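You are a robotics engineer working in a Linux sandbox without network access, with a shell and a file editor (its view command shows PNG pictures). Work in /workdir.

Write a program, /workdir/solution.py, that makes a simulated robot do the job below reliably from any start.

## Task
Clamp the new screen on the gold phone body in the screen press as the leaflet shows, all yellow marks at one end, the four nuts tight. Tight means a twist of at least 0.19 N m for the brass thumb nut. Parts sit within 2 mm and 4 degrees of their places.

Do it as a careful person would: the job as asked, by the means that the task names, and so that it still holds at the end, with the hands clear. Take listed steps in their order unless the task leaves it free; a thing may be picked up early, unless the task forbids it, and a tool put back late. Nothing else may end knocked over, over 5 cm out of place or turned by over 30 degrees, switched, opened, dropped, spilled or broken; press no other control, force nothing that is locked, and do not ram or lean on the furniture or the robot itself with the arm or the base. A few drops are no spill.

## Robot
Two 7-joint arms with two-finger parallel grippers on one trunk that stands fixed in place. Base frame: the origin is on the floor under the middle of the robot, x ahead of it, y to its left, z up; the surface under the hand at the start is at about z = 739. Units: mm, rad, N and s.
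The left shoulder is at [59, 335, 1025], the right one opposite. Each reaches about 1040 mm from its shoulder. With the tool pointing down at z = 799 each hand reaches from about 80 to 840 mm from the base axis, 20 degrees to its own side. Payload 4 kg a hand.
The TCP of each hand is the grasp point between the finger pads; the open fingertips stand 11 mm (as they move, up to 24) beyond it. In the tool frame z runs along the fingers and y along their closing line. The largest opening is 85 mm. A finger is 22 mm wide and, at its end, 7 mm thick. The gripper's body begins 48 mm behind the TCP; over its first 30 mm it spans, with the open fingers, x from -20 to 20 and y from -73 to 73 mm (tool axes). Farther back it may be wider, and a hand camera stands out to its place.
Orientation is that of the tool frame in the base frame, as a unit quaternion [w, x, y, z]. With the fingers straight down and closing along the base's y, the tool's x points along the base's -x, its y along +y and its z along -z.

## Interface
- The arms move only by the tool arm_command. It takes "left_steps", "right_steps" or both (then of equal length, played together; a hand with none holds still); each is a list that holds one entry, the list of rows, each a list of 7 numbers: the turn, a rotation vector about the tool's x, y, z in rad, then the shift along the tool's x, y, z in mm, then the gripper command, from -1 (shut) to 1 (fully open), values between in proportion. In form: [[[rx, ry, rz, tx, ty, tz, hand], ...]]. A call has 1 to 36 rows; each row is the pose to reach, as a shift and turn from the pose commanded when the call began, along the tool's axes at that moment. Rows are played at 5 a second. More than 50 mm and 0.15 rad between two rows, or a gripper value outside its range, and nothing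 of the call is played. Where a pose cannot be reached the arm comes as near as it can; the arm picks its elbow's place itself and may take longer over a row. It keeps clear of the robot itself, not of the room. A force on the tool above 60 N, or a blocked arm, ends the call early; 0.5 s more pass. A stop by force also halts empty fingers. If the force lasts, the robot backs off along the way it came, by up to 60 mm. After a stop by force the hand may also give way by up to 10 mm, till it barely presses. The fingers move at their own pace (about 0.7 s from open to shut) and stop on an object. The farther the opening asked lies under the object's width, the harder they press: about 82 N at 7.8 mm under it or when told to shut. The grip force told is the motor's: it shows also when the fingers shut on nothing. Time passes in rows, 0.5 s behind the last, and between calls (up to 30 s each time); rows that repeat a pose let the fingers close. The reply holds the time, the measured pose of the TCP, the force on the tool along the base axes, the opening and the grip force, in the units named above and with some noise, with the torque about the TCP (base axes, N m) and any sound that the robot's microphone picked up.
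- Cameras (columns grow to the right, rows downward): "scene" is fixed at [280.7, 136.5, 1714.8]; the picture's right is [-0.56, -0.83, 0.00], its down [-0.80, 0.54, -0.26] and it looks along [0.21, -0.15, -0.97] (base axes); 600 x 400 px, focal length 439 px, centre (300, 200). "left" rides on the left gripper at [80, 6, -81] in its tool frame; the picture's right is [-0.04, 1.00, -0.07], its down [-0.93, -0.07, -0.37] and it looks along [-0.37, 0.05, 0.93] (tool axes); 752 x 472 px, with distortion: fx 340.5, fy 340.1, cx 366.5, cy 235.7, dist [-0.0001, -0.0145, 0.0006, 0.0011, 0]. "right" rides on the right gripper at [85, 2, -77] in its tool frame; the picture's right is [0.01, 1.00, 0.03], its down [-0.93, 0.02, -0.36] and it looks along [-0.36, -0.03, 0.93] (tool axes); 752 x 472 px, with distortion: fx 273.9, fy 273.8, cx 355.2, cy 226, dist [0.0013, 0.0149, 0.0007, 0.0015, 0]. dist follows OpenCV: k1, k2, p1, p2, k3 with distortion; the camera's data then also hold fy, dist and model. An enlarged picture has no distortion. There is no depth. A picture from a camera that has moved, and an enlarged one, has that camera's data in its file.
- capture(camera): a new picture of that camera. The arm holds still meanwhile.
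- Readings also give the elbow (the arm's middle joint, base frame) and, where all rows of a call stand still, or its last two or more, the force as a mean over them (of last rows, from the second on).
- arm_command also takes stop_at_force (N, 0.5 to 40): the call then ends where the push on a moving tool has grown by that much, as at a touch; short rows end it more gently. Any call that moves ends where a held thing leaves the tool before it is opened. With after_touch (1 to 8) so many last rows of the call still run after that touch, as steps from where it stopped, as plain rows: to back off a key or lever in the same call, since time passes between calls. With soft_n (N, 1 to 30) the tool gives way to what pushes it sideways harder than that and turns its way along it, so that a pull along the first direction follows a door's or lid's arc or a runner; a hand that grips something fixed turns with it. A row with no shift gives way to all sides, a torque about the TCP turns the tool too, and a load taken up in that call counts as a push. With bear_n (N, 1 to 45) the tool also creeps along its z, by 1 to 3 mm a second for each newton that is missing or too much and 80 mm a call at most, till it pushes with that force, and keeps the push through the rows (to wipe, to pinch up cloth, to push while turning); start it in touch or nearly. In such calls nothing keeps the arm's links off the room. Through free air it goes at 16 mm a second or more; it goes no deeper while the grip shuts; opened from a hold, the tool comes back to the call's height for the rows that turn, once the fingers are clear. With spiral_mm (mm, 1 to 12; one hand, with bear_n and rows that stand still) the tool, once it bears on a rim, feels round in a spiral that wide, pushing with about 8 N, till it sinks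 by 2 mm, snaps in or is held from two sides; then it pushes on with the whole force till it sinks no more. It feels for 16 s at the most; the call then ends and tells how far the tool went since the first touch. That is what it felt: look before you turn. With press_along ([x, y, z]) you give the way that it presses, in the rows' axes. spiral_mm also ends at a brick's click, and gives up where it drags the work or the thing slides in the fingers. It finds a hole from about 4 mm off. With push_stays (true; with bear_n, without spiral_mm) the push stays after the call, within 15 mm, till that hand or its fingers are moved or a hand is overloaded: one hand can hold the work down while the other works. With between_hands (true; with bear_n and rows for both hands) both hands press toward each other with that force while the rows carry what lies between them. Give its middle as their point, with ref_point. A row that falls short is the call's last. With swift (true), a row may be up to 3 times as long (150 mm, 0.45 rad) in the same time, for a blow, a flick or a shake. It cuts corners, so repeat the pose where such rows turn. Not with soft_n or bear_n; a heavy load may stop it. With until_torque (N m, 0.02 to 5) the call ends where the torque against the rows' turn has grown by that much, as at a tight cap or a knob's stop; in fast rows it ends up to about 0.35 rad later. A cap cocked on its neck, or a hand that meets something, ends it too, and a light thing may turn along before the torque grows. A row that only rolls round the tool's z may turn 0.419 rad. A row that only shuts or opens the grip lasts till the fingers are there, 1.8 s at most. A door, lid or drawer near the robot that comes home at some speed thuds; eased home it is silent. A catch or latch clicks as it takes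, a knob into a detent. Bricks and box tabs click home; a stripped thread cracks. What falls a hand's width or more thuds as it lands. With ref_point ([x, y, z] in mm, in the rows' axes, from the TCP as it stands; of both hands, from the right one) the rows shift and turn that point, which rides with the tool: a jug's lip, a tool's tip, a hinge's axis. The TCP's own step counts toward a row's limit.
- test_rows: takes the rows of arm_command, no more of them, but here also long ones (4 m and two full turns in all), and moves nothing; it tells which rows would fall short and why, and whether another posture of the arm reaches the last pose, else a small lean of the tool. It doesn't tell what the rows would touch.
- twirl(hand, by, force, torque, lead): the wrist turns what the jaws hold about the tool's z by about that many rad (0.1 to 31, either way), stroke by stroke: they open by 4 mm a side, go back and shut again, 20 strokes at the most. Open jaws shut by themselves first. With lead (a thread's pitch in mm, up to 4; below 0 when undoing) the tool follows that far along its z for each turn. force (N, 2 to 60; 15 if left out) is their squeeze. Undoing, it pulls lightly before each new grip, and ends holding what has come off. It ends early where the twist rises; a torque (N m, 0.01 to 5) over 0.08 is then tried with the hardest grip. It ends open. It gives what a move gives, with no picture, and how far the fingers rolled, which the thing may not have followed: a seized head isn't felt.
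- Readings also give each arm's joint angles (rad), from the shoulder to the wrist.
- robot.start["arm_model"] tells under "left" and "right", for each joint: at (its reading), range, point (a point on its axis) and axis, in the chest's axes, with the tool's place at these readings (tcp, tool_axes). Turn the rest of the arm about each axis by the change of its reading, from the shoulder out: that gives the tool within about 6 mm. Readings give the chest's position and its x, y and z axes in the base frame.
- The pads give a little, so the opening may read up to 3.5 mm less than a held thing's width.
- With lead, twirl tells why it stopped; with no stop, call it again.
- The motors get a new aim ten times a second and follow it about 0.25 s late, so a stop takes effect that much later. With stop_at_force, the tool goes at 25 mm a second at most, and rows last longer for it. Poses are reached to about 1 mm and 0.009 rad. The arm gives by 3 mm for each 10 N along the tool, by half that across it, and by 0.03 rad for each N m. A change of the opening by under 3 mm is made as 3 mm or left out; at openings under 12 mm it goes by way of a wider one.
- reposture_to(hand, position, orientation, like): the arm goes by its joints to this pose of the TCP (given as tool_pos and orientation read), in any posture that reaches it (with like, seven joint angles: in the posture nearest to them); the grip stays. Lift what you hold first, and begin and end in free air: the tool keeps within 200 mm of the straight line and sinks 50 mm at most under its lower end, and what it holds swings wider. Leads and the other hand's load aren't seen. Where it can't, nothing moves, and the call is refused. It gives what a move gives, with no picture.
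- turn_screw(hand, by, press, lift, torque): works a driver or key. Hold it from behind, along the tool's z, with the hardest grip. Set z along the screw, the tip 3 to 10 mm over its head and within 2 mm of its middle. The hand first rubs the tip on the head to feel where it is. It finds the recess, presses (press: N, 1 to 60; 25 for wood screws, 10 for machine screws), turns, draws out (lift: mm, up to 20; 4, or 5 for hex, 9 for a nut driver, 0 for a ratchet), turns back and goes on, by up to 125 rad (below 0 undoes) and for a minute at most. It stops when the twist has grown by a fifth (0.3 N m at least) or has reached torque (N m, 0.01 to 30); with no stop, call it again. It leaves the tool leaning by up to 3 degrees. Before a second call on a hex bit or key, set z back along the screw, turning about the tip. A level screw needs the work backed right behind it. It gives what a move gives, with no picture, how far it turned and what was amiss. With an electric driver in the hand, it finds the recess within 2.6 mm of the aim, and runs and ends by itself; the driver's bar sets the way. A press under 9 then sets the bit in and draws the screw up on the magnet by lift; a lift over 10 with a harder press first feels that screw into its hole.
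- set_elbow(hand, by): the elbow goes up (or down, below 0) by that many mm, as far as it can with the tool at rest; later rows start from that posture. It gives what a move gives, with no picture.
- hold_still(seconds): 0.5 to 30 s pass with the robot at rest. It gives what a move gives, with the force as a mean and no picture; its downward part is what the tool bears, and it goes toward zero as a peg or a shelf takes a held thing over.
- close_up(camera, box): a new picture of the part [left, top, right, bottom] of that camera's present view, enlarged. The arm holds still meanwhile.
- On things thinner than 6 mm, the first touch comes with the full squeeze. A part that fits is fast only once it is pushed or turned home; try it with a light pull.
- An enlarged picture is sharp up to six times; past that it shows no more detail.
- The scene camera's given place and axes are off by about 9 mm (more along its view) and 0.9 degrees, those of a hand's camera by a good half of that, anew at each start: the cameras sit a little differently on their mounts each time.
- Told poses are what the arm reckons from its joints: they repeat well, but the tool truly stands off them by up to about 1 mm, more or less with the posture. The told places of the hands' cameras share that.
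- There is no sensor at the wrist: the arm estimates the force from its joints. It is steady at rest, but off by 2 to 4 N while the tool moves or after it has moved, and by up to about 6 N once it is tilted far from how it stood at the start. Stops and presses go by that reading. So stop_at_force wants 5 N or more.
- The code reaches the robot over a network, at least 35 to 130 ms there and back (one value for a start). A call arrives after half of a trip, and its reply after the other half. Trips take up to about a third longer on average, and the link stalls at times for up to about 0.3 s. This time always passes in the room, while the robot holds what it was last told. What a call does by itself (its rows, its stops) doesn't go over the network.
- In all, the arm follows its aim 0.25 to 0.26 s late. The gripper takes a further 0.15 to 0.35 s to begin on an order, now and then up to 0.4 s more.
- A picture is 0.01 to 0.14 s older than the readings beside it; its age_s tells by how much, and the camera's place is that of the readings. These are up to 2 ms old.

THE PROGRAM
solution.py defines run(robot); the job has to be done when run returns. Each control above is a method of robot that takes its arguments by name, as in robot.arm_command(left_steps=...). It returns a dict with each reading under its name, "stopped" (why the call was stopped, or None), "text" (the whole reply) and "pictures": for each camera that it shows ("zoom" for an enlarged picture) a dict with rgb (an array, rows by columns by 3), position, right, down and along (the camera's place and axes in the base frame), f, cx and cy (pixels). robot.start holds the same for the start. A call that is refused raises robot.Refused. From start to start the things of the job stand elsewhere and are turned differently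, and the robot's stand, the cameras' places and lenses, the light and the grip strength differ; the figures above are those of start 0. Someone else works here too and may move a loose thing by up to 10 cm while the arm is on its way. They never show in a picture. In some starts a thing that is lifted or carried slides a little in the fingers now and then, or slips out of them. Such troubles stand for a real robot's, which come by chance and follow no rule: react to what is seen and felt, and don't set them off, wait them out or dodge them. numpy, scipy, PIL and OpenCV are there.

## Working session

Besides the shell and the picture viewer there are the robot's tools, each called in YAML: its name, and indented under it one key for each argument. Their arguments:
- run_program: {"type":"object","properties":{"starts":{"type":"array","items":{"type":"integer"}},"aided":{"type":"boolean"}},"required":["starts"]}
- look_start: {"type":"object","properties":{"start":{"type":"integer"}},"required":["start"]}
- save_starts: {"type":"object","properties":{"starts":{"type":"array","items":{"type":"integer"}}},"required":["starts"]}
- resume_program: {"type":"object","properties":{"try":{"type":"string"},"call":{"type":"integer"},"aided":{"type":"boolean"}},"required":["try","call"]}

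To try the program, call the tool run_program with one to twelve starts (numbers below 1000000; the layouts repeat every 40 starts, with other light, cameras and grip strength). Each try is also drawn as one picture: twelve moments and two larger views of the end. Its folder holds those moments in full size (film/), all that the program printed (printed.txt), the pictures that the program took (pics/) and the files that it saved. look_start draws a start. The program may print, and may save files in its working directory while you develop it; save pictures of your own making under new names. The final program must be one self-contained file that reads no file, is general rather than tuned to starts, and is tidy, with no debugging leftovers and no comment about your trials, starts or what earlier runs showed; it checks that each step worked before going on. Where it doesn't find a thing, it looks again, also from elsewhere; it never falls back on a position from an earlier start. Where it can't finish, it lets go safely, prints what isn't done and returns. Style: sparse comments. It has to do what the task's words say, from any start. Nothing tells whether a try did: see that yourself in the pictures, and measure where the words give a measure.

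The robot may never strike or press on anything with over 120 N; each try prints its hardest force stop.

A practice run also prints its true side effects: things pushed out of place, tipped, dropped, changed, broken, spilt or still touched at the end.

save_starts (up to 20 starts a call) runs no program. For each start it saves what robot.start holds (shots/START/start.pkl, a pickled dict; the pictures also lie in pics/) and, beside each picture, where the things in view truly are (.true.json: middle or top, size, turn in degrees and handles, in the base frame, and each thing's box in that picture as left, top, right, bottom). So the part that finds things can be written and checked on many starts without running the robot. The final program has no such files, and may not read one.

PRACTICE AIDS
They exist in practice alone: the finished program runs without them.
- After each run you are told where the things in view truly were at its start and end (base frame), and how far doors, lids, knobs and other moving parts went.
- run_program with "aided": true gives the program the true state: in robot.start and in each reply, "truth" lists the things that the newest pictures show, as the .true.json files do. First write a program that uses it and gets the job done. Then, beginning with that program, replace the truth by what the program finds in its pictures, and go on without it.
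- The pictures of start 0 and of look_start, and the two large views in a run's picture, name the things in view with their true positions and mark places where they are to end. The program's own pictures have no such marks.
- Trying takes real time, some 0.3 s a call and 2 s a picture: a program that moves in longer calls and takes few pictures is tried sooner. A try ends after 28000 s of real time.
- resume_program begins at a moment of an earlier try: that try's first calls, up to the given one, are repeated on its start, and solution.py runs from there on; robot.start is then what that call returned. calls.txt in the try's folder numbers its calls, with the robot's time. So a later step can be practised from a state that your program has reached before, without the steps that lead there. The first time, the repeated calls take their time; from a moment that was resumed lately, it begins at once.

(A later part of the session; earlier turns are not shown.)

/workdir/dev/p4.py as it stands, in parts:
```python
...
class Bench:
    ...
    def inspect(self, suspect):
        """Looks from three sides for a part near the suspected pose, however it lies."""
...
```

```bash
cd /workdir && cat dev/p3.py dev/p4.py
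```

```text
# ------------------------------------------------------------------- hands

DOWN = frame(turn=(0, 180, 0))
UPPER_ARM, FOREARM, WRIST = 420.8, 314.4, 309.5
STRETCH = 726
WIDEST = 85
PAD = 11


def pointing_down(yaw, tilt=0):
    """At yaw 0 the camera is on the side of -x; a tilt about the closing line lowers it."""
    return frame(turn=(0, 0, yaw)) @ frame(turn=(0, -tilt, 0)) @ DOWN


def fingertip(opening):
    return np.sqrt(57.15 ** 2 - (opening / 2 - 5.4) ** 2) - 32.55


def hand_boxes(opening):
    """Extents along the tool's axes: three boxes for each finger, then body, camera and wrist."""
    tip, boxes = fingertip(opening), []
    for side in (-1, 1):
        for half, thickness, zs in ((PAD, 7, (tip - 38, tip)), (7.5, 13.5, (tip - 45, tip - 6)),
                                    (18, 31, (-60, tip - 41))):
            boxes.append(((-half, half), (side * opening / 2, side * (opening / 2 + thickness)), zs))
    return boxes + [((-20, 20), (-45, 45), (-77, -47)), ((-52, 58), (-40, 40), (-130, -77)),
                    ((58, 110), (-22, 22), (-115, -76)), ((-50, 50), (-50, 50), (-200, -150))]


@functools.lru_cache(maxsize=None)
def hand_points(opening):
    points = []
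    for index, extents in enumerate(hand_boxes(opening)):
        pitch = 4 if index < 6 else 14
        for axis, (low, high) in enumerate(extents):
            spans = list(extents)
            spans[axis] = np.linspace(low, high, 2 + int(abs(high - low) / pitch))
            points += itertools.product(*spans)
    return np.unique(points, axis=0)


class Hand:
    def __init__(self, robot, side):
        self.robot, self.side = robot, side
        self.sign = 1 if side == "left" else -1
        start = robot.start
        self.shoulder = np.add(start["chest position"], start["arm_model"][side]["point"][1])
        self.read(start)
        self.aim, self.grip = self.pose, min(self.opening, WIDEST)
        self.mount = inv(self.pose) @ camera_pose(start["pictures"][side])
        self.camera_fix = np.eye(4)
        self.first_view = View(start["pictures"][side], self)
        self.white = white_point(self.first_view.rgb)
        self.press = np.eye(4)
        self.part = self.grasp = self.hold = None
        self.parked = False

    def read(self, reply):
        def reading(name):
            return np.array(reply[f"{self.side}_{name}"], float)

        self.pose = frame(reading("tool_pos"))
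        self.pose[:3, :3] = Rotation.from_quat(np.roll(reading("orientation"), -1)).as_matrix()
        self.opening, self.force, self.twist = reading("opening"), reading("ft_force"), reading("ft_torque")[2]
        self.roll = 180 - np.degrees(reading("joint angles")[6])

    def pinches(self):
        return self.opening > self.grip + 2

    def deflected(self):
        return norm((self.pose - self.aim)[:2, 3]) > 5

    def posture(self, pose):
        """The arm's stretch, the wrist's bend and the last joint's roll, with the elbow up."""
        wrist = apply(pose, (0, 0, -WRIST)) - self.shoulder
        stretch, out = norm(wrist), unit(wrist)
        ahead = min((UPPER_ARM ** 2 - FOREARM ** 2 + stretch ** 2) / (2 * stretch), UPPER_ARM)
        elbow = ahead * out + np.sqrt(UPPER_ARM ** 2 - ahead ** 2) * unit((0, 0, 1) - out[2] * out)
        x, y, z = unit(elbow - wrist) @ pose[:3, :3]
        return stretch, np.degrees(np.arccos(-z)), self.sign * np.degrees(np.arctan2(y, x)) % 360

    def strain(self, pose):
        stretch, bend, roll = self.posture(pose)
        if stretch > STRETCH or not 18 < bend < 108 or abs(roll - 180) > 160:
            return np.inf
        return max(0, stretch - 695) / 20 + max(0, abs(roll - 180) - 135) / 20

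    def reaches(self, pose):
        return self.strain(pose) < np.inf

    def drawn_in(self, pose, stretch):
        wrist = apply(pose, (0, 0, -WRIST)) - self.shoulder
        return frame(unit(wrist * (1, 1, 0)) * min(0, stretch - norm(wrist))) @ pose

    def route(self, start, goal):
        """An eased row of poses within reach that turns the way round which the wrist allows."""
        yaws = [heading(pose @ DOWN) for pose in (start, goal)]
        leans = [turn_of(level(0, 0, 0, -yaw) @ pose @ DOWN) for yaw, pose in zip(yaws, (start, goal))]
        stretches, _, rolls = zip(self.posture(start), self.posture(goal))
        rolled = self.sign * (rolls[1] - (self.roll if start is self.aim else rolls[0]))
        spin = (yaws[1] - yaws[0] + 180) % 360 - 180
        shift, swing = goal[:3, 3] - start[:3, 3], leans[1] - leans[0]
        if abs(spin) > 8 or norm(shift[:2]) > 40:
            spin += 360 * round((rolled - spin) / 360)
        rows = max(norm(shift) / 45, (abs(spin) + norm(swing)) / 7.8, norm(swing) / 5.5)
        for count in itertools.count(max(0, int(np.ceil(rows - 1.4)))):
            pace = np.r_[0.5, np.ones(count), 0.6, 0.25, 0.05]
            poses = [level(*start[:3, 3] + share * shift, yaws[0] + share * spin)
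                     @ frame(turn=leans[0] + share * swing) @ DOWN for share in np.cumsum(pace) / pace.sum()]
            poses = [self.drawn_in(pose, max(STRETCH - 3, *stretches)) for pose in poses]
            if norm(np.diff([start, *poses], axis=0)[:, :3, 3]).max() < 48:
                return poses

    def follow(self, poses, **options):
        """Plays the poses and tells why the arm did not get to the last, if it did not."""
        for first in range(0, len(poses), 22):
            chunk, rows = poses[first:first + 22], [np.zeros(7)]
            for pose in chunk:
                step = inv(self.aim) @ pose
                turn = np.radians(turn_of(step))
                if norm(turn - rows[-1][:3]) > np.pi:
                    turn -= 2 * np.pi * unit(turn)
                rows.append(np.r_[turn, step[:3, 3], 2 * self.grip / WIDEST - 1])
            reply = self.robot.arm_command(**{f"{self.side}_steps": [np.array(rows[1:]).tolist()]}, **options)
            self.read(reply)
            error = inv(chunk[-1]) @ self.pose
            trouble = reply["stopped"] or ("out of reach" if "as far as the arm can" in reply["text"] else None)
            log(2, "  move", self.side, len(chunk), "err", self.pose[:3, 3] - chunk[-1][:3, 3], turn_of(error), "F", self.force, "open", self.opening, "T", self.twist, "roll %.0f/%.0f" % (self.roll, self.posture(self.pose)[2]), extra(reply))  # DEV
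            if trouble or "bear_n" in options:
                self.aim = self.pose
                return trouble
            self.aim = chunk[-1]
            if norm(self.force) < 6:
                self.aim = self.aim @ frame(0.3 * error[:3, 3], 0.3 * turn_of(error))
        return None

    def move(self, goal):
        trouble = self.follow(self.route(self.aim, goal))
        if trouble:
            raise Retry(f"the {self.side} hand was stopped: {trouble}")

    def feel(self, goals, pace, force):
        """Goes slowly through the goals and tells whether it was stopped on the way."""
        poses = [self.aim]
        for goal in goals:
            start, step = poses[-1], inv(poses[-1]) @ goal
            count = 1 + int(max(norm(step[:3, 3]) / pace, norm(turn_of(step)) / 3))
            poses += [start @ frame(share * step[:3, 3], share * turn_of(step))
                      for share in np.arange(1, count + 1) / count]
        return self.follow(poses[1:], stop_at_force=force)

        self.grip = np.clip(opening, 0, WIDEST)
        self.follow([self.aim])

    def solids(self):
        return moved(np.array([box(*extents) for extents in hand_boxes(self.opening)[:6]]), self.pose)

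    def look(self, points=None):
        """A new view, enlarged round the points if they leave room for that."""
        whole = self.first_view
        size = np.array(whole.rgb.shape[1::-1])
        zoom = 1
        if points is not None:
            pixels = whole.pixels(apply(inv(self.pose @ self.mount @ self.camera_fix), points))
            low, high = pixels.min(0), pixels.max(0)
            zoom = min(4, *size / (high - low + 1))
        if zoom < 1.25:
            picture = self.robot.capture(camera=self.side)["pictures"][self.side]
        else:
            corner = np.clip((low + high - size / zoom) / 2, 0, size - size / zoom)
            window = np.r_[corner, corner + size / zoom].astype(int).tolist()
            picture = self.robot.close_up(camera=self.side, box=window)["pictures"]["zoom"]
        return View(picture, self)


# ------------------------------------------------------------------- bench

# Where the parts go, in the leaflet's order: kind, x, y, z, yaw, and how far
# above that seat a part first meets the press.
Seat = namedtuple("Seat", "kind x y z yaw entry")
SEATS = [Seat("mould", -PIN[0], 0, 19.9, -90, 11), Seat("mould", PIN[0], 0, 19.9, 90, 11),
         Seat("body", 0, 0, 12.8, 0, 19), Seat("screen", 0, 0, 15.6, 0, 12),
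         Seat("foam", 0, 0, 20.6, 0, 22), Seat("plate", 0, 0, 28.7, 0, 5),
         *(Seat("bar", x * STUD[0], 0, 37.5, 90, 14) for x in (-1, 1)),
         *(Seat("nut", x * STUD[0], y * STUD[1], 51.5, 0, 1) for x, y in CORNERS[::-1])]
PERIOD = dict(mould=360, body=360, screen=360, foam=180, plate=180, bar=180, nut=30)
LEAFLET = np.resize(np.array([0, -1, 0.65, 162]) / np.hypot(1, 0.65), (18, 4))


def attitudes(kind):
    """The ways in which a part may lie after a fall, in groups that differ little."""
    step, pitches, rolls = 4, range(-32, 33, 8), range(-48, 49, 12)
    if kind == "bar":
        rolls = range(0, 180, 15)
    elif kind == "mould":
        step, pitches, rolls = 6, (-90, -36, -18, 0, 18, 36, 90), range(0, 360, 18)
    elif kind == "nut":
        step, pitches, rolls = 15, [0], range(0, 181, 15)
    for first, pitch, roll in itertools.product(range(0, 180 if PERIOD[kind] == 180 else 360, 90), pitches, rolls):
        leaning = frame(turn=(0, pitch, 0)) @ frame(turn=(roll, 0, 0))
        yield [level(0, 0, 0, yaw) @ leaning for yaw in range(first, first + 90, step)]


class Part:
    def __init__(self, kind, shape, pose):
        """Of the poses that look alike, it takes the most upright, and for a nut one with a level x."""
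        if PERIOD[kind] == 180 and pose[2, 2] < 0:
            pose = pose @ frame((0, 0, -shape.height), (180, 0, 0))
        if kind == "nut" and slant(pose) > 10:
            pose = pose @ level(0, 0, 0, np.degrees(np.arctan2(-pose[2, 0], pose[2, 1])))
        self.kind, self.shape, self.pose = kind, shape, pose
        self.seat = None

    def solids(self):
        return moved(self.shape.solids, self.pose)

    def outline(self):
        return apply(self.pose, self.shape.edges[:, :3])

    def surroundings(self, margin):
        points = self.shape.edges[:, :3]
        bounds = zip(points.min(0) - (margin, margin, 0), points.max(0) + (margin, margin, 0))
        return apply(self.pose, list(itertools.product(*bounds)))


def joined(parts):
    return np.concatenate([NOTHING, *(part.solids() for part in parts)])


class Bench:
    """What is known of the press and the parts, and how the hands get to see them."""

    def __init__(self, robot):
        self.hands = [Hand(robot, side) for side in ("left", "right")]
        self.room = self.press = level(600, 0, 758, -90)
        self.parts = []
        self.resize(1)

    def resize(self, scale):
        self.scale = scale
        self.press_shape = press_shape(scale)
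        self.shapes = {kind: shape(scale) for kind, shape in SHAPES.items()}
        self.board = -BASE_HEIGHT * scale
        self.table = self.board - BOARD_THICKNESS

    def solids(self, but=()):
        parts = joined(part for part in self.parts if part not in but)
        return np.r_[moved(self.press_shape.solids, self.press), parts]

    def obstacles(self, but=()):
        room = [LEAFLET, box((-365, 365), (-72, 130), (-99, self.board - 1)),
                box((-999, 999), (-999, 999), (-99, self.table - 1))]
        return np.r_[self.solids(but), moved(np.array(room), self.room)]

    def lifted(self, pose, extra=0):
        """The tool's pose, raised till the fingertips pass over everything."""
        tips = pose[2, 3] - np.abs(pose[2, :3]) @ (PAD, 40, 22)
        return raised(pose, max(0, self.press[2, 3] + 64 * self.scale + extra - tips))

    def nearest_hand(self, point):
        return min(self.hands, key=lambda hand: norm(point - hand.shoulder))

    def park(self, hand):
        if not hand.parked:
            spot = (360, self.room[1, 3] + hand.sign * 370, self.room[2, 3] + 230)
            poses = [frame(spot) @ pointing_down(yaw) for yaw in range(0, 360, 15)]
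            roll = np.clip(hand.roll, 60, 300)
            self.go(hand, min(poses, key=lambda pose: abs(hand.posture(pose)[2] - roll)))
            hand.parked = True

    def go(self, hand, goal):
        above = self.lifted(hand.aim)
        if above[2, 3] > hand.aim[2, 3] + 4:
            hand.move(above)
        hand.move(goal)

    def travel(self, hand, goal):
        for other in self.hands:
            if other is not hand:
                self.park(other)
        hand.parked = False
        self.go(hand, goal)

    def viewpoint(self, hand, point, distance, roll, tilt):
        """A pose that shows the point, leaning toward the shoulder as far as the reach needs."""
        bearing = np.degrees(np.arctan2(*(point - hand.shoulder)[1::-1]))
        obstacles = self.obstacles()
        for back, lean in itertools.product((0, 30, 60), range(0, 50, 4)):
            sight = hand.mount[:3, 3] + (distance + back) * unit((-1, 0, 2.8))
            pose = (level(*point, bearing) @ frame(turn=(0, -lean, 0))
                    @ pointing_down(hand.sign * roll, tilt) @ frame(-sight))
            if hand.reaches(pose) and clearance(obstacles, apply(pose, hand_points(WIDEST))) > 25:
                return pose
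        return None

    def visit(self, hand, point, distance, roll, tilt):
        pose = self.viewpoint(hand, point, distance, roll, tilt)
        if pose is None:
            return False
        if not hand.part:
            hand.grip = WIDEST
        try:
            self.travel(hand, pose)
        except Retry as trouble:
            print(trouble)
            return False
        return True

    def spot_press(self, view):
        fits = [Fit(None, 0)]
        for height in (-22, 0, 22):
            top = TopView(view, level(610, 0, self.press[2, 3] + height, -90), (260, 200))
            for place in top.find_level(self.press_shape, range(0, 360, 4), 1):
                if place.support > 0.25:
                    fits.append(fit_pose([view], self.press_shape, place.pose, (10, 10, 20, 1, 1, 5), WIDE))
                    log(1, "spot", place.support, fits[-1].support, fits[-1].pose[:3, 3], heading(fits[-1].pose))  # DEV
        return strongest(fits)

    def overviews(self, hands):
        for x, hand in itertools.product((620, 520, 700), hands):
            if self.visit(hand, np.array([x, 60 * hand.sign, self.press[2, 3]]), 380, 40, 0):
                yield hand.look()

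    def find_press(self):
        for view in itertools.chain([hand.first_view for hand in self.hands], self.overviews(self.hands)):
            pose, support = self.spot_press(view)
            if support > 0.65:
                eye = view.pose[:3, 3]
                self.resize((eye[2] - self.press[2, 3]) / (eye[2] - pose[2, 3]))
                self.room = self.press = level(*eye + self.scale * (pose[:3, 3] - eye), heading(pose))
                return
        raise GiveUp("the press was not found")

    def calibrate(self, hand):
        """Measures the press, its size and the true seat of the hand's camera; tells if all views agree."""
        sightings, guess = [], self.press
        doubt = np.array([5, 5, 9, 0.6, 0.6, 0.6, 20, 20, 8, 0.1, 0.1, 5, 0.1])

        def misses(x):
            fix, press = frame(x[:3], x[3:6]), guess @ frame(x[6:9], x[9:12])
            result = [x / doubt]
            for told, points, planes, weight in sightings:
                local = planes @ inv(told @ fix) @ press
                result.append(weight * ((local[:, :3] * points).sum(1) + local[:, 3] / (1 + x[12])))
            return np.concatenate(result)

        x, hand.camera_fix = np.r_[np.zeros(12), self.scale - 1], np.eye(4)
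        for stand in ((300, 40, -15), (175, 45, 12), (175, 110, -12), (175, 175, -38), (185, 240, -5),
                      (250, 300, -30), (200, 270, -20), (220, 200, -25), (200, 80, 0), (180, 45, -30)):
            if len(sightings) == 6 or not self.visit(hand, apply(self.press, (0, 0, 10)), *stand):
                continue
            view = hand.look(apply(self.press, [(100 * i, 70 * j, z) for i, j in CORNERS for z in (0, 30)]))
            pose, support = fit_pose([view], self.press_shape, self.press, (8, 8, 15, 2, 2, 3), WIDE)
            log(1, "calib", hand.side, stand, support, pose[:3, 3] - self.press[:3, 3])  # DEV
            if support < 0.7:
                view = hand.look()
                pose, support = self.spot_press(view)
            if support < 0.6:
                continue
            rows = match_edges(view, self.press_shape, pose, 1, NOTHING)
            sightings.append((view.told, rows[:, :3] / self.scale, rows[:, 3:7] @ view.pose, 4 * rows[:, 7] ** 0.5))
            x = least_squares(misses, x, loss="soft_l1", x_scale=doubt, ftol=1e-5).x
            log(1, "  agree", np.mean(np.abs(misses(x)) > 5), np.abs(x / doubt)[[0, 1, 2, 3, 4, 5, 8, 12]].max())  # DEV
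            if np.mean(np.abs(misses(x)) > 5) > 0.06 or np.abs(x / doubt)[[*range(6), 8]].max() > 4.5:
                self.follow_press(pose)
                return False
            hand.camera_fix = frame(x[:3], x[3:6])
            hand.press = self.press = guess @ frame(x[6:9], x[9:12])
            self.resize(1 + x[12])
        log(1, "calibrated", hand.side, x[:6], self.press[:3, 3], turn_of(self.press), "scale %.4f" % self.scale, "res", np.median(np.abs(misses(x))) * 0.25)  # DEV
        offset = (self.press - self.room)[:3, 3]
        self.room = self.press if norm(offset[:2]) < 30 else raised(self.room, offset[2])
        return len(sightings) >= 4

    def assembly(self):
        seated = [(part.shape, inv(self.press) @ part.pose) for part in self.parts if part.seat]
        return Assembly([(self.press_shape, np.eye(4)), *seated])

    def follow_press(self, pose):
        """The press stands loose, so it is taken to be where it was last seen, with all that sits in it."""
        shift = level(*pose[:2, 3], 0, heading(pose)) @ inv(level(*self.press[:2, 3], 0, heading(self.press)))
        self.press = shift @ self.press
        for part in self.parts:
            if part.seat:
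                part.pose = shift @ part.pose
        for hand in self.hands:
            hand.press = raised(self.press, (hand.press - self.press)[2, 3])

    def find_press_again(self, hand):
        for view in self.overviews([hand]):
            nearby = fit_pose([view], self.assembly(), hand.press, (15, 15, 0.3, 0.05, 0.05, 6), (14, *WIDE))
            pose, support = strongest([nearby, self.spot_press(view)])
            if support > 0.6:
                return self.follow_press(pose)

    def landmarks(self):
        return apply(self.press, [(50 * i, 58 * j, z) for i, j in CORNERS for z in (10, 46)])

    def press_in(self, view):
        """The press as this view shows it, which cancels the errors of the arm's posture."""
        known, whole = view.hand.press, self.assembly()
        parts, loose = joined(self.parts), joined(part for part in self.parts if not part.seat)
        pose, most = known, 0
        for yaw, x, y in itertools.product((0, -3, 3), (0, -6, 6), (0, -6, 6)):
            rough = fit_pose([view], whole, known @ level(x, y, 0, yaw), (5, 5, 0.3, 0.05, 0.05, 4), NEAR, loose)
            exact = fit_pose([view], self.press_shape, rough.pose, (1, 1, 0.3, 0.05, 0.05, 0.3), FINE, parts)
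            support = (rough.support + (exact.support or rough.support)) / 2
            if support > most + 0.03:
                pose, most = (exact if exact.support > 0.6 else rough).pose, support
            if most > 0.78:
                break
        log(2, "  press", "%.2f %s %.2f" % (most, (inv(known) @ pose)[:3, 3], heading(inv(known) @ pose)))  # DEV
        if most < 0.5:
            self.find_press_again(view.hand)
            raise Retry("the press has moved")
        self.follow_press(pose)
        return pose

    def missing(self):
        return Counter(seat.kind for seat in SEATS) - Counter(part.kind for part in self.parts)

    def vacant(self, part):
        return clearance(self.solids(), apply(part.pose, part.shape.core)) > 0.7

    def twins(self, kind):
        return joined(part for part in self.parts if part.kind == kind)

    def candidates(self, views, kind, x, y, lift):
        """Pairs of merit and part, for parts that lie level about that far over their usual height."""
        shape = self.shapes[kind]
        rails = 0 if kind in ("mould", "nut") else RAIL_HEIGHT
        plane = self.room @ level(x, y, self.board + rails + shape.height + lift)
        yaws, count = ([0], 5) if kind == "nut" else (range(0, PERIOD[kind], 4), 3)
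        for view in views:
            for pose, score in TopView(view, plane, (215, 130), self.twins(kind)).find_level(shape, yaws, count):
                support = 0.5
                if score > 0.6:
                    pose, support = fit_pose(views, shape, pose, (5, 5, 6 if lift else 0.7, 0.3, 0.3, 5))
                log(2, "  cand", kind, self.where(pose), "%.2f %.2f" % (score, support))  # DEV
                yield score * max(support, 0.5), Part(kind, shape, pose)

    def search(self, x, y, lifts):
        """Looks for the missing parts round a point of the room frame, and returns all candidates."""
        hand = self.nearest_hand(apply(self.room, (3 * x, y, 0)))
        roll = 45 if hand.roll < 180 else 310
        views = [hand.look() for side in (-45, 45)
                 if self.visit(hand, apply(self.room, (x - side * hand.sign, y, 0)), 310, roll, -10)]
        found = [each for kind, lift in itertools.product(self.missing(), lifts)
                 for each in self.candidates(views, kind, x, y, lift)]
        for merit, part in sorted(found, key=lambda each: -each[0]):
            if merit > 0.6 and self.missing()[part.kind] and self.vacant(part):
                self.parts.append(part)
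                log(1, "found", part.kind, self.where(part.pose), "%.2f" % merit, truth(part))  # DEV
        return found

    def tumbled_guesses(self, views, kind, spot):
        """Rough poses of a part that lies anyhow round a spot on the board."""
        lifts = (10, 26, 42) if norm((spot - self.press)[:2, 3]) < 170 else (10,)
        for view, lift in itertools.product(views[::2], lifts):
            top = TopView(view, raised(spot, lift), (110, 110), self.twins(kind))
            places = [strongest(top.find_tumbled(self.shapes[kind], attitude) for attitude in group)
                      for group in attitudes(kind)]
            yield [pose for pose, score in sorted(places, key=lambda fit: -fit.support)[:40] if score > 0.3]

    def inspect(self, suspect):
        """Looks from three sides for a part near the suspected pose, however it lies."""
        kind, shape, others = suspect.kind, suspect.shape, self.solids()
        spot = self.room @ level(*apply(inv(self.room), suspect.pose[:3, 3])[:2], self.board)
        region = apply(spot, np.c_[ring(8, 125), np.zeros(8)])
        hand = self.nearest_hand(spot[:3, 3])
        rolls = (45, 45, 125) if hand.roll < 180 else (310, 310, 230)
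        views = [hand.look(region) for roll, tilt in zip(rolls, (-20, 15, 10))
                 if self.visit(hand, spot[:3, 3], 240, roll, tilt)]
        if len(views) < 2:
            return
        most, best = 0.6 if kind == "foam" else 0.7, None
        for guesses in itertools.chain([[suspect.pose]], self.tumbled_guesses(views, kind, spot)):
            for guess in guesses:
                pose, support = fit_pose(views, shape, guess, (6, 6, 6, 10, 10, 10), WIDE[1:], others)
                share = np.mean([colour_share(view, shape, pose, others) for view in views])
                merit, part = support * min(1, share / 0.7), Part(kind, shape, pose)
                log(3, "  try", kind, self.where(guess), self.where(pose), "%.2f %.2f" % (support, share), self.vacant(part))  # DEV
                if merit > most and self.vacant(part):
                    most, best = merit, part
            if most > 0.9:
                break
        log(1, "inspect", kind, self.where(suspect.pose), len(views), "%.2f" % most, *([self.where(best.pose), truth(best)] if best else []))  # DEV
        if best:
            self.parts.append(best)

    def survey(self, *hints):
        """Searches the bench, first round the hints, and takes a closer look at doubtful finds."""
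        spots = [apply(inv(self.room), point)[:2] for point in hints]
        found, inspected = [], []
        for x, y in [*spots, (0, 20), (-240, 0), (240, 0), (-150, -150), (150, -150)]:
            if self.missing():
                found += self.search(x, y, (-2, 12, 26))
        for _, part in sorted(found, key=lambda each: -each[0]):
            fresh = all(each.kind != part.kind or norm((each.pose - part.pose)[:2, 3]) > 70 for each in inspected)
            if fresh and self.missing()[part.kind] and len(inspected) < 6:
                inspected.append(part)
                self.inspect(part)

    def find_again(self, part):
        self.parts.remove(part)
        self.inspect(part)
        self.survey(part.pose[:3, 3])

    def on_press(self, part):
        return all(np.abs(apply(inv(self.press), part.pose[:3, 3])[:2]) < (100, 70))

    def loose(self, kind):
        return [part for part in self.parts if part.kind == kind and not part.seat]

    def free_places(self, part, attitude):
        """Places on the table in front of the board, given like seats in the press frame."""
        points, others = part.shape.edges[::4, :3], self.solids([part])
        height = self.table - apply(attitude, points)[:, 2].min()
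        places = [inv(self.press) @ self.room @ level(x, -145, height, yaw) @ attitude
                  for x in (-160, -80, 0, 80, 160) for yaw in range(0, 360, 45)]
        return [place for place in places if clearance(others, apply(self.press @ place, points)) > 30]

    def where(self, pose):  # DEV
        p = inv(self.press) @ pose  # DEV
        return "(%.1f %.1f %.1f y%.1f s%.1f)" % (*p[:3, 3], heading(p), slant(p))  # DEV
```

```bash
cd /workdir && sed -n 1,420p dev/p5.py
```

```text
# ---------------------------------------------------------------- planning

# Ways to hold a part: x, y and yaw of the pinch, width, depth of the fingertips, cost.
SHIFTS = (0, -7, 7, -20, 20, -35, 35)
PINCHES = dict(
    mould=[*((x, 0, 0, 13.9, 12, abs(x) / 15) for x in (0, -11, 11)),
           *((0, y, 90, 75.8, 12, 2) for y in (2, 8, 16)),
           *((x, y, 90, 8.3, 12, 4) for x in (-33.75, 33.75) for y in (20, 23, 26))],
    body=[(x, 0, 0, 58, depth, abs(x) / 7 + 7 - depth) for x in SHIFTS for depth in (7, 5)],
    screen=[(x, 0, 0, 58, depth, abs(x) / 7 + cost)
            for x in SHIFTS for depth, cost in ((4, 0), (5, 0.8), (2.6, 2.8))],
    foam=[(x, 0, 0, 56.8, 5, abs(x) / 5) for x in SHIFTS],
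    plate=[(x, 0, 0, 56.8, depth, abs(x) / 7 + 7 - depth) for x in SHIFTS for depth in (7, 5)],
    bar=[(x, 0, 0, 20, 5.8, abs(x) / 10) for x in SHIFTS],
    nut=[(0, 0, yaw, 25, depth, 11.5 - depth) for depth in (11.5, 7) for yaw in range(0, 180, 30)])
TILTS = (0, -7, 7, -14, 14, -21, 21, -28, 28)
LEANS = (0, -2.5, 2.5, -5, 5, -8, 8)
TIPS = [(0, tilt, 0) for tilt in (0, -25, 25, -55, 55, -80, 80)] + [(lean, 0, 0) for lean in (-20, 20, -40, 40)]
Grasp = namedtuple("Grasp", "pinch pose width opening")
Leg = namedtuple("Leg", "hand part grasp place aside")


def pinch_pose(pinch, scale, flip=0, tilt=0, lean=0):
    """The tool in the part's frame; it tilts about the closing line and leans across it."""
    x, y, yaw, width, depth, _ = pinch
    sines = np.abs(np.sin(np.radians((tilt, lean))))
    tips = scale * np.array([x, y, -depth - width / 2 * sines[1]]) + (0, 0, PAD * sines[0])
    return (level(*tips, yaw + flip) @ frame(turn=(lean, 0, 0)) @ pointing_down(0, tilt)
            @ frame((0, 0, -fingertip(width * scale))))


def rough_pinches(points):
    """Cost, tool pose and width of pinches that close along y round the points."""
    shifts = (0, -15, 15) if points[:, 0].max() > 45 else (0,)
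    for shift, depth, tilt in itertools.product(shifts, (22, 11), (-42, -28, -14, 0, 14, 22, 29, 35)):
        near = points[np.abs(points[:, 0] - shift) < PAD + 2]
        (_, left, bottom), (_, right, top) = near.min(0), near.max(0)
        width, corner = right - left, np.clip(tilt / 6, -5, 5)
        height = max(bottom + 1.5, top - depth) + (PAD - abs(corner)) * abs(np.sin(np.radians(tilt)))
        if width < WIDEST - 2.5:
            pose = (level(shift, left + width / 2, height) @ pointing_down(0, tilt)
                    @ frame((-corner, 0, -fingertip(width))))
            yield abs(shift) / 10 + abs(tilt) / 20 + (22 - depth) / 8, pose, width


def crowding(obstacles, pose, opening):
    points = apply(pose, hand_points(opening))
    near = obstacles[beyond_faces(obstacles, points[::8]).max(1).min(1) < 30]
    gap = clearance(near, points) if len(near) else 30
    return max(0, 4 - gap) if gap > 0.7 else np.inf


def strain_at(bench, hand, pose):
    sideways = apply(pose, [(0, 0, 0), (0, 0, -WRIST)])[:, 1] - bench.room[1, 3]
    if min(hand.sign * sideways) < -150 or not hand.reaches(pose):
        return np.inf
    return max(hand.strain(pose), hand.strain(bench.lifted(pose, 5)))


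class Planner:
    """Chooses the legs that bring a part to one seat."""

    def __init__(self, bench, seat):
        self.bench, self.kind = bench, seat.kind
        self.places = [level(*bench.scale * np.array(seat[1:4]), seat.yaw + turn)
                       for turn in range(0, 360, PERIOD[seat.kind])]
        self.failures, self.detours = Counter(), 0

    def grasps(self, part):
        """Pairs of cost and grasp for an upright part."""
        scale = self.bench.scale
        tilt_cost = (2 if part.shape.height < 6 else 1) / 7
        lean_cost = 0.8 if part.kind in ("body", "plate", "bar") else 2
        for pinch, flip, tilt, lean in itertools.product(PINCHES[part.kind], (0, 180), TILTS, LEANS):
            pose, width = pinch_pose(pinch, scale, flip, tilt, lean), pinch[3] * scale
            cost = pinch[5] + 2 * self.failures[pinch] + max(-tilt, 1.5 * tilt) * tilt_cost + abs(lean) * lean_cost
            for spare, extra_cost in ((11, 0), (6, 2)):
                if width + spare < WIDEST + 2:
                    yield cost + extra_cost, Grasp(pinch, pose, width, min(int(width + spare), WIDEST))

    def ways_to_seat(self, part):
        return ((cost, grasp, self.places) for cost, grasp in self.grasps(part))

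    def ways_aside(self, part):
        places = self.bench.free_places(part, np.eye(4))
        return ((cost, grasp, places) for cost, grasp in self.grasps(part))

    def ways_to_tip(self, part):
        """Ways that tip a fallen part toward upright as they lay it aside."""
        points = part.outline()
        x, y = part.pose[:2, int(abs(part.pose[2, 0]) > 0.8)]
        for yaw in range(0, 360, 30 if part.kind == "nut" and slant(part.pose) > 160 else 90):
            axes = level(*(points.min(0) + points.max(0)) / 2, np.degrees(np.arctan2(y, x)) + yaw)
            lying, local = inv(axes) @ part.pose, apply(inv(axes), points)
            for tip in (frame(turn=turn) for turn in TIPS):
                places, heights = self.bench.free_places(part, tip @ lying), apply(tip, local)[:, 2]
                for index, (cost, pose, width) in enumerate(rough_pinches(local)):
                    grasp = Grasp((yaw, index), inv(lying) @ pose, width, min(int(width + 10), WIDEST))
                    cost += slant(tip @ lying) / 5 + np.ptp(heights) / 4 + 2 * self.failures[grasp.pinch]
                    if apply(tip @ pose, hand_points(int(width + 7)))[:, 2].min() > heights.min():
                        yield cost, grasp, places

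    def easiest(self, parts, ways):
        """The least effort with which one of the parts goes one of its ways, and that leg."""
        bench, least, best = self.bench, np.inf, None
        for part, hand in itertools.product(parts, bench.hands):
            before, after = bench.obstacles(), bench.obstacles([part])
            for cost, grasp, places in sorted(ways(part), key=lambda way: way[0]):
                if cost >= least:
                    break
                start = part.pose @ grasp.pose
                roll = hand.posture(start)[2]
                cost += 0.7 * hand.parked + strain_at(bench, hand, start) + abs(roll - hand.roll) / 300
                if cost < least:
                    cost += crowding(before, start, grasp.opening)
                for place in places if cost < least else ():
                    end = bench.press @ place @ grasp.pose
                    effort = (cost + strain_at(bench, hand, end) + norm((end - start)[:2, 3]) / 100
                              + abs(hand.posture(end)[2] - roll) / 150)
                    if effort < least:
                        effort += crowding(after, end, int(grasp.width + 7))
                    if effort < least and all(map(hand.reaches, hand.route(*map(bench.lifted, (start, end))))):
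                        least, best = effort, Leg(hand, part, grasp, place, places is not self.places)
        log(1, "plan", self.kind, ways.__name__, "%.1f" % least, *([best.hand.side, "w %.0f/%d" % best.grasp[2:4], best.grasp.pose[:3, 3], *["tilt %.0f lean %.0f roll %.0f |" % (*np.degrees(np.arcsin((p @ best.grasp.pose)[2, :2])), best.hand.posture(p @ best.grasp.pose)[2]) for p in (best.part.pose, bench.press @ best.place)], bench.where(bench.press @ best.place)] if best else []))  # DEV
        return least, best

    def next_leg(self):
        bench = self.bench
        if not bench.loose(self.kind):
            bench.survey()
        parts = list(filter(bench.on_press, bench.loose(self.kind))) or bench.loose(self.kind)
        if not parts:
            raise GiveUp(f"no {self.kind} was found")
        upright = [part for part in parts if slant(part.pose) < 45]
        effort, leg = self.easiest(upright, self.ways_to_seat)
        if effort > 16 + 10 * self.detours:
            detour, first = self.easiest(upright, self.ways_aside)
            if detour + 6 < effort:
                self.detours += 1
                return first
        leg = leg or self.easiest(parts, self.ways_to_tip)[1]
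        if not leg:
            raise GiveUp(f"the {self.kind} cannot be reached")
        return leg


ARC_STEP = 7.5


def turning_arc(hand, axis, grasp_pose):
    """The longest row of reachable tool poses that turns a nut clockwise."""
    poses = [axis @ level(0, 0, 0, -yaw) @ grasp_pose for yaw in np.arange(0, 720, ARC_STEP)]
    arcs = [list(arc) for easy, arc in itertools.groupby(poses, hand.reaches) if easy]
    return max(arcs, key=len, default=[])


def nearest_index(arc, pose):
    if len(arc) < 8:
        raise Retry("the hand cannot turn it there")
    return int(np.argmin([norm(turn_of(inv(pose) @ each)) for each in arc]))


# --------------------------------------------------------------------- job

BUNCHED = 22
NUT_WIDTH, NUT_TRAVEL = 25, 7.5
TIGHT, SNUG, AMPLE = 0.19, 0.3, 0.42
NUDGES = ((0, 0), (0, 0), (0.8, 0), (-0.8, 0), (0, 0.8), (0, -0.8))


class Job:
    def __init__(self, robot):
        self.mishaps = (Retry, robot.Refused)
        self.bench = Bench(robot)
        self.least_support = 0

    def work(self):
        bench = self.bench
        bench.find_press()
        for hand in bench.hands[::-1]:
            if not any(bench.calibrate(hand) for _ in range(3)):
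                raise GiveUp("the press could not be measured")
            bench.search(-190 * hand.sign, 20, [0])
        bench.survey()
        for seat in SEATS:
            self.fill(seat)

    def fill(self, seat):
        """Gets a part into the seat, and looks for it anew whenever it ends elsewhere."""
        planner = Planner(self.bench, seat)
        for attempt in range(14):
            self.least_support = max(0.55, 0.72 - 0.06 * attempt)
            leg = planner.next_leg()
            try:
                view = self.approach(leg)
                if not leg.aside:
                    self.fit(leg, view, seat.entry * self.bench.scale, planner.failures)
                    leg.part.seat, leg.part.pose = seat, self.bench.press @ leg.place
                    return
                self.pick(leg, planner.failures)
                self.lay_down(leg.hand, leg.place)
            except self.mishaps as trouble:
                print(f"Trying the {seat.kind} again: {trouble}")
                log(0, "RETRY", seat.kind, trouble)  # DEV
                self.free(leg.hand)
            self.bench.find_again(leg.part)
        raise GiveUp(f"the {seat.kind} could not be fitted")

    def fit(self, leg, view, entry, failures):
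        hand, is_nut = leg.hand, leg.part.kind == "nut"
        if not self.sits(leg, view, NUT_TRAVEL):
            self.pick(leg, failures)
            if is_nut:
                self.start_thread(hand, raised(leg.place, NUT_TRAVEL), entry)
            else:
                self.set_down(hand, leg.place, entry)
                self.release(hand)
        if is_nut:
            self.run_down(hand, leg.part, hand.press @ leg.place)
        if not self.sits(leg, self.locate(hand, leg.part, 2, FINE)):
            raise Retry("it does not sit in its place")

    def locate(self, hand, part, lean, reaches):
        """Measures a part that lies under the hand."""
        bench = self.bench
        points = part.surroundings(14)
        view = hand.look(np.r_[points, bench.landmarks()] if bench.on_press(part) else points)
        others, upright = bench.solids([part]), np.abs(part.pose[2, :3]) > 0.7
        slack = np.r_[np.where(upright, 1.5, 5), np.where(upright, 5, lean)]
        guesses = [part.pose @ frame((x, 0, 0)) for x in (0, -6, 6)]
        pose, support = best_fit(view, part.shape, guesses, slack, others, reaches)
        share = colour_share(view, part.shape, pose, others)
        log(1, "locate", part.kind, bench.where(pose), "%.2f c%.2f" % (support, share), (inv(part.pose) @ pose)[:3, 3], turn_of(inv(part.pose) @ pose), truth(Part(part.kind, part.shape, pose)))  # DEV
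        if support < self.least_support or share < 0.3:
            raise Retry("it is not where it was")
        part.pose = pose
        return view

    def sits(self, leg, view, thread_left=0):
        """Whether the part is in its seat; a nut may still have that much thread to go."""
        if not self.bench.on_press(leg.part):
            return False
        error = inv(self.bench.press_in(view) @ leg.place) @ leg.part.pose
        aside, above = norm(error[:2, 3]), error[2, 3]
        log(0, "placed", leg.part.kind, "off", error[:3, 3], turn_of(error))  # DEV
        if leg.part.kind == "nut":
            return aside < 4 and -4 < above < thread_left + 2.5 and slant(error) < 12
        return aside < 1.8 and abs(above) < 2.5 and max(abs(heading(error)), slant(error)) < 3

    def approach(self, leg):
        expected = leg.part.pose @ leg.grasp.pose
        leg.hand.grip = leg.grasp.opening
        self.bench.travel(leg.hand, self.bench.lifted(expected))
        view = self.locate(leg.hand, leg.part, 0.4, NEAR)
        change = inv(expected) @ leg.part.pose @ leg.grasp.pose
        if norm(change[:3, 3]) > 6 or norm(turn_of(change)) > 6:
            raise Retry("it lies differently")
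        return view

    def pick(self, leg, failures):
        hand, part, grasp = leg[:3]
        goal = part.pose @ grasp.pose
        short = goal @ frame((0, 0, -12))
        failures[grasp.pinch] += 1
        if hand.feel([raised(short, 25), short, goal], 5, 9) and hand.pose[2, 3] > goal[2, 3] + 1.5:
            raise Retry("the fingers met something")
        hand.hold = self.bunch_up(leg) if part.kind == "foam" else self.pinch(leg)
        hand.part, hand.grasp = part, grasp
        if hand.feel([raised(hand.aim, 15)], 5, 13):
            self.check_hold(hand)
            self.release(hand)
            raise Retry("it is stuck")
        failures[grasp.pinch] -= 1

    def pinch(self, leg):
        hand, part, grasp = leg[:3]
        hand.set_grip(grasp.width - (5.5 if part.kind == "nut" else 4.5))
        while leg.aside and hand.grip > 0 and not hand.pinches() and not hand.deflected():
            hand.set_grip(hand.grip - 12)
        log(1, "gripped", part.kind, "%.1f" % grasp.width, hand.opening, hand.force, hand.pose[:3, 3] - (part.pose @ grasp.pose)[:3, 3])  # DEV
        if not hand.pinches() or hand.deflected() or hand.opening > grasp.width + 2.5 + 5 * leg.aside:
            hand.set_grip(grasp.opening)
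            raise Retry("the fingers did not get hold")
        return inv(grasp.pose)

    def bunch_up(self, leg):
        """The foam is too limp for a pinch, so the fingertips skim its bed and gather it."""
        bench, (hand, part, grasp) = self.bench, leg[:3]
        narrow, grazing = BUNCHED * bench.scale, 50 * bench.scale
        if bench.on_press(part):
            hand.follow([raised(hand.aim, fingertip(grazing) - fingertip(grasp.width))])
        else:
            hand.feel([raised(hand.aim, -20)], 1.5, 6)
            hand.follow([raised(hand.aim, fingertip(grazing) - fingertip(grasp.opening))])
        for _ in range(4):
            hand.set_grip(grazing)
            if not hand.pinches():
                break
            hand.set_grip(grasp.opening)
            hand.follow([raised(hand.aim, 1.2)])
        else:
            raise Retry("something hard lies between the fingers")
        for opening in np.linspace(grazing, narrow, 3)[1:]:
            hand.set_grip(opening)
        log(1, "bunched", hand.opening, hand.force, truth(part))  # DEV
        return inv(grasp.pose @ frame((0, 0, fingertip(grasp.width) - fingertip(narrow) - 1.5)))

    def check_hold(self, hand):
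        hand.part.pose = hand.pose @ hand.hold
        if hand.part.kind != "foam" and not hand.pinches():
            hand.part = None
            raise Retry("it slipped out of the fingers")

    def carry(self, hand, pose):
        """Takes the held part over the pose, clear of everything."""
        outline = apply(hand.hold, hand.part.shape.edges[:, :3])
        droop = 25 * (hand.part.kind == "foam")
        try:
            for goal in (hand.aim, pose @ inv(hand.hold)):
                hand.move(self.bench.lifted(goal, max(droop, -min(outline @ goal[2, :3]) - 35)))
        finally:
            self.check_hold(hand)

    def sight(self, hand, landmarks=()):
        """Measures how the part lies in the fingers."""
        self.check_hold(hand)
        part = hand.part
        view = hand.look([*part.surroundings(12), *landmarks])
        others = self.bench.solids([part])
        if part.kind == "foam":
            share = colour_share(view, part.shape, part.pose, others)
            log(1, "sight foam c%.2f" % share, truth(part))  # DEV
            if share < 0.3:
                hand.part = None
                raise Retry("it slipped out of the fingers")
            return view
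        closing = np.abs(hand.hold[1, :3]) > 0.7
        slack = np.r_[np.where(closing, 0.5, 2), np.where(closing, 5, 2)]
        guesses = [hand.pose @ frame((x, 0, 0), (0, turn, 0)) @ hand.hold
                   for x, turn in itertools.product((0, -6, 6), (0, -8, 8))]
        pose, support = best_fit(view, part.shape, guesses, slack, others)
        log(1, "sight", part.kind, "%.2f c%.2f" % (support, colour_share(view, part.shape, pose, others)), (inv(part.pose) @ pose)[:3, 3], turn_of(inv(part.pose) @ pose), truth(Part(part.kind, part.shape, pose)))  # DEV
        if support < self.least_support - 0.05:
            raise Retry("it lies askew in the fingers")
        part.pose, hand.hold = pose, hand.mount @ inv(view.told) @ pose
        return view

    def lower(self, hand, pose, entry):
        """Feels the held part down to the pose; tells whether it, or a fingertip under it, got there."""
        goal = pose @ inv(hand.hold)
        underside = apply(pose, hand.part.shape.edges[:, :3])[:, 2].min()
        overhang = underside - apply(goal, hand_points(int(hand.opening)))[:, 2].min()
        overrun = dict(foam=0, nut=6).get(hand.part.kind, 3)
        way = [raised(goal, entry + 2), raised(goal, -overrun)]
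        for _ in range(3):
            hand.feel(way, 2, 8)
            self.check_hold(hand)
            height = hand.pose[2, 3] - goal[2, 3]
            log(1, "down", hand.part.kind, hand.pose[:3, 3] - goal[:3, 3], hand.force)  # DEV
            if height < np.clip(entry / 3, 1.7, 3.5) or abs(height - overhang) < 1.5:
                return True
            way = [raised(hand.aim, -height - overrun)]
        return False

    def set_down(self, hand, place, entry):
        """Lowers the held part until it rests at a place in the press."""
        bench = self.bench
        self.carry(hand, hand.press @ place)
        target = bench.press_in(self.sight(hand, bench.landmarks())) @ place
        for x, y in NUDGES:
            hand.feel([raised(target @ inv(hand.hold), entry + 4)], 5, 10)
            self.sight(hand)
            if self.lower(hand, target @ frame((x, y, 0)), entry):
                hand.part.pose = target
                return
        raise Retry("it does not go in")

    def lay_down(self, hand, place):
        target = self.bench.press @ place
        self.carry(hand, target)
        hand.feel([raised(target @ inv(hand.hold), 12)], 5, 10)
        self.lower(hand, target, 9)
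        self.release(hand, 26)

    def release(self, hand, back=10):
        if hand.part.kind == "foam":
            for opening in np.linspace(hand.grip, hand.grasp.width, 4)[1:]:
                hand.set_grip(opening)
        hand.set_grip(hand.opening + 7.5)
        hand.part = None
        self.withdraw(hand, back)

    def withdraw(self, hand, back=10):
        if self.bench.lifted(hand.aim)[2, 3] > hand.aim[2, 3] + 4:
            steps = [hand.aim @ frame((0, 0, -way)) for way in np.linspace(0, back, 1 + back // 8)[1:]]
            hand.follow([*steps, *hand.route(steps[-1], self.bench.lifted(steps[-1]))])

    def free(self, hand):
        """Lays down what the hand still holds, and lifts it clear."""
        def effort(place):
            pose = bench.press @ place @ inv(hand.hold)
            return (strain_at(bench, hand, pose) + abs(hand.posture(pose)[2] - hand.roll) / 90
                    + norm((pose - hand.pose)[:3, 3]) / 100)

        bench = self.bench
        if hand.part:
            attitude = np.eye(4) if slant(hand.hold) > 135 else frame(turn=turn_of(hand.pose @ hand.hold))
            for place in sorted(bench.free_places(hand.part, attitude), key=effort)[:9:4]:
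                try:
                    self.lay_down(hand, place)
                except self.mishaps as trouble:
                    print(f"While laying a part down: {trouble}")
                if not hand.part:
                    break
            else:
                raise GiveUp(f"the {hand.part.kind} cannot be laid down")
        self.withdraw(hand)

    def start_thread(self, hand, place, entry):
        """Sets the held nut on its stud, gives it half a turn and tries it with a light pull."""
```

```bash
cd /workdir && sed -n 418,520p dev/p5.py; ls runs | tail -30
```

```text
    def start_thread(self, hand, place, entry):
        """Sets the held nut on its stud, gives it half a turn and tries it with a light pull."""
        arc = turning_arc(hand, hand.press @ place, inv(hand.hold))
        start = arc[max(0, min(nearest_index(arc, hand.aim), len(arc) - 26))]
        self.set_down(hand, inv(hand.press) @ start @ hand.hold, entry)
        axis = hand.part.pose
        arc = turning_arc(hand, axis, inv(axis) @ raised(hand.aim, (hand.pose - hand.aim)[2, 3] - 2))
        at = nearest_index(arc, hand.aim)
        hand.follow([*hand.route(hand.aim, arc[at]), *arc[at + 1:at + 26]], until_torque=SNUG)
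        hand.follow([hand.pose])
        self.check_hold(hand)
        z0 = hand.pose[2, 3]  # DEV
        if not hand.feel([raised(hand.aim, 8)], 1.5, 8):
            raise Retry("the thread did not take it")
        log(0, "pulled", hand.pose[2, 3] - z0, hand.force, "height", (hand.part.pose - axis)[2, 3] + NUT_TRAVEL)  # DEV
        hand.part = None
        hand.set_grip(hand.opening + 9)

    def run_down(self, hand, nut, seat):
        """Turns the nut stroke by stroke until it is tight."""
        scale = self.bench.scale
        width, travel = NUT_WIDTH * scale, np.clip((nut.pose - seat)[2, 3], 0, NUT_TRAVEL)
        axis = raised(level(*seat[:3, 3]), travel)
        arcs = [turning_arc(hand, axis, pinch_pose(PINCHES["nut"][0], scale, 0, tilt))
                for tilt in (0, -12, -20, -27)]
        arc = max(arcs, key=lambda arc: len(arc) + (slant(arc[0]) / 4 if arc else 0))
        at, turned = nearest_index(arc, hand.aim), 120
        stride = 3 if slant(arc[0]) > 179 else 1
        log(1, "arc", len(arc) * ARC_STEP, 180 - slant(arc[0]))  # DEV
        hand.move(arc[at])
        idle_twists = []
        for _ in range(36):
            stroke = [raised(pose, -min(turned / 360, travel)) for pose in arc]
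            idle_twists.append(hand.twist)
            hand.follow(stroke[:at + 1:stride][::-1])
            idle_twists.append(hand.twist)
            hand.set_grip(width - 7)
            if not hand.pinches():
                hand.set_grip(width + 8)
                raise Retry("it came off the stud")
            overdue = turned / 360 > travel + 1
            resisted = hand.follow(stroke[stride::stride], until_torque=TIGHT if overdue else SNUG)
            at = nearest_index(arc, hand.aim)
            turned += at * ARC_STEP
            log(1, "stroke", at * ARC_STEP, turned, (resisted or "")[:60], hand.opening, hand.force, hand.twist, truth(nut))  # DEV
            tight = resisted and self.pull_up(hand, axis, len(arc) - at, np.mean(idle_twists))
            hand.set_grip(width + 8)
            if resisted:  # DEV
                log(0, "tight?", tight, turned, truth(nut))  # DEV
            if _S.get("quick"):  # DEV
                tight, travel = True, min(travel, 2.2)  # DEV
            if tight:
                nut.pose = raised(axis, -travel)
                self.withdraw(hand)
                return
            if turned / 360 > travel + 3.5:
                break
            at = nearest_index(arc, hand.aim)
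            if resisted:
                hand.move(stroke[at])
        raise Retry("it does not get tight")

    def pull_up(self, hand, axis, steps, idle_twist):
        """Turns on in small steps with the hardest grip, and tells whether the nut is tight.

        The twist reading is noisy, so it must either be ample, or be backed up by
        the fingers being forced apart as they ride over the corners of the nut.
        """
        if steps < 5:
            return False
        hand.set_grip(0)
        twists, openings = [0], [hand.opening]
        for step in range(min(steps, 11)):
            hand.follow([axis @ level(0, 0, 0, -yaw) @ inv(axis) @ hand.aim for yaw in (3, 6)])
            twists.append(hand.twist - idle_twist)
            openings.append(hand.opening)
            peak = np.convolve(twists, (0.5, 0.5), "valid").max()
            log(1, "twist", np.array(twists), np.array(openings), "%.2f base %.2f" % (peak, idle_twist))  # DEV
            if peak > AMPLE or (peak > TIGHT and hand.opening > min(openings) + 0.8):
                return True
            if step > 2 and peak < 0.7 * TIGHT and np.ptp(openings) < 0.5:
                break
        return False


def run(robot):
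    job = Job(robot)
    try:
        job.work()
    except (GiveUp, *job.mishaps) as reason:
        filled = [part.seat for part in job.bench.parts]
        left = ", ".join(seat.kind for seat in SEATS if seat not in filled)
        print(f"Not done, as {reason}. Still to fit: {left}.")
    for hand in job.bench.hands:
        try:
            job.free(hand)
            job.bench.park(hand)
        except (GiveUp, *job.mishaps) as reason:
            print(f"The {hand.side} hand is not clear, as {reason}.")
008_start0
009_start0
010_start0
011_start0
012_start0
013_start1
013_start3
014_start1
014_start17
014_start19
014_start2
015_start10
015_start4
016_start17
016_start8
017_start17
017_start19
017_start5
017_start6
018_start17
019_start1
019_start11
019_start12
019_start13
019_start7
019_start9
020_start14
020_start2
020_start7
020_start9
```

View /workdir/start0/pics/000_scene.png

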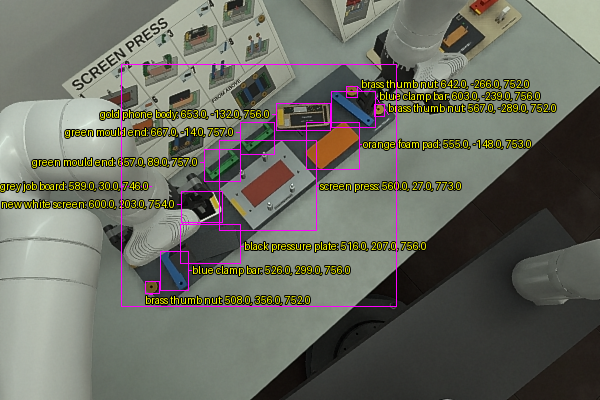

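```bash
cd /workdir && rm -rf /tmp/dev_backup5 && cp -r dev /tmp/dev_backup5 && cat dev/ed.py && python - <<'EOF'
import sys; sys.path.insert(0,'dev')
from ed import sub
import inspect
print(inspect.getsource(sub))
EOF
cat dev/dev.py | head -120; cat dev/sm.sh
```

```text
def sub(f,*pairs):
    s=open(f).read()
    for a,b in pairs:
        assert s.count(a)==1,(f,a,s.count(a))
        s=s.replace(a,b)
    open(f,'w').write(s)
def between(f,a,b,new):
    s=open(f).read();i=s.index(a);j=s.index(b,i) if b else len(s)
    open(f,'w').write(s[:i]+new+s[j:])
def sub(f,*pairs):
    s=open(f).read()
    for a,b in pairs:
        assert s.count(a)==1,(f,a,s.count(a))
        s=s.replace(a,b)
    open(f,'w').write(s)



import pickle as _pickle, time as _time, traceback as _tb
np.set_printoptions(precision=2, suppress=True, linewidth=200)
_S = dict(time=0, call=0, truth=[], lines=[], replies=[], quiet=False)
_NAMES = dict(plate='black pressure plate', bar='blue clamp bar', nut='brass thumb nut', body='gold phone body', mould='green mould end', screen='new white screen', foam='orange foam pad')


def log(level_, *words):
    text = "%4d %6.1f " % (_S["call"], _S["time"]) + " ".join("%.2f" % w if isinstance(w, float) else str(w) for w in words)
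    _S["lines"].append("%d|%s" % (level_, text))
    if level_ <= _S.get("level", -1):
        print(text)


def extra(d):
    return [l[:150] for l in d['text'].split('\n') if l and not l.startswith(('left_', 'right_', 'chest', 'time')) and 'allow a turn' not in l] or ""


def truth(part):
    ts = [t for t in _S["truth"] if t["name"] == _NAMES[part.kind]]
    if not ts:
        return ""
    mid = apply(part.pose, (0, 8.6 * part.shape.height / 19.9, -0.4 * part.shape.height) if part.kind == "mould" else (0, 0, -part.shape.height / 2))
    t = min(ts, key=lambda t: norm(t["centre"] - mid))
    return "T%s yaw %s/%.0f tilt %s" % (np.round(mid - t["centre"], 1), t["yaw"], heading(part.pose), t.get("tilt"))


class _Recorder:
    def __init__(self, robot):
        self._r, self.start, self.Refused = robot, robot.start, robot.Refused
        self._keep("start", {}, robot.start)

    def _keep(self, name, k, d):
        _S["time"] = d.get("time", _S["time"])
        if d.get("truth"):
            _S["truth"] = d["truth"]
        d = dict(d)
        d["pictures"] = {c: {a: b for a, b in p.items() if a != "rgb"} for c, p in d.get("pictures", {}).items()}
        _S["replies"].append((name, k, d))

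    def __getattr__(self, name):
        def call(**k):
            _S["call"] += 1
            if _S["time"] > _S.get("cap", 1700):
                raise RuntimeError("cap")
            d = getattr(self._r, name)(**k)
            self._keep(name, k, d)
            return d
        return call


_run = run


def run(robot):
    t0, c0 = _time.time(), _time.process_time()
    try:
        _run(_Recorder(robot))
    except Exception:
        log(-1, _tb.format_exc()[-900:])
    log(-1, "end: real %.0f cpu %.0f retries %d" % (_time.time() - t0, _time.process_time() - c0, sum("RETRY" in l for l in _S["lines"])))
    open("log.txt", "w").write("\n".join(_S["lines"]) + "\n")
    _pickle.dump(_S["replies"], open("replies.pkl", "wb"))
#!/bin/bash
# sm.sh RUN regex width : per start
for d in /workdir/runs/$1_*; do echo "== ${d##*/}"; grep -hE "${2:-twist|tight\?|RETRY|pulled}" $d/log.txt | sed -E 's/^[0-9-]+\| *//; s/ +/ /g; s/\[ /[/g; s/ \]/]/g' | cut -c1-${3:-140} | awk '/twist/{l=$0;next} /tight\? True/{print l, "turned", $5; next} /tight\? False/{next} {print}'; done
```

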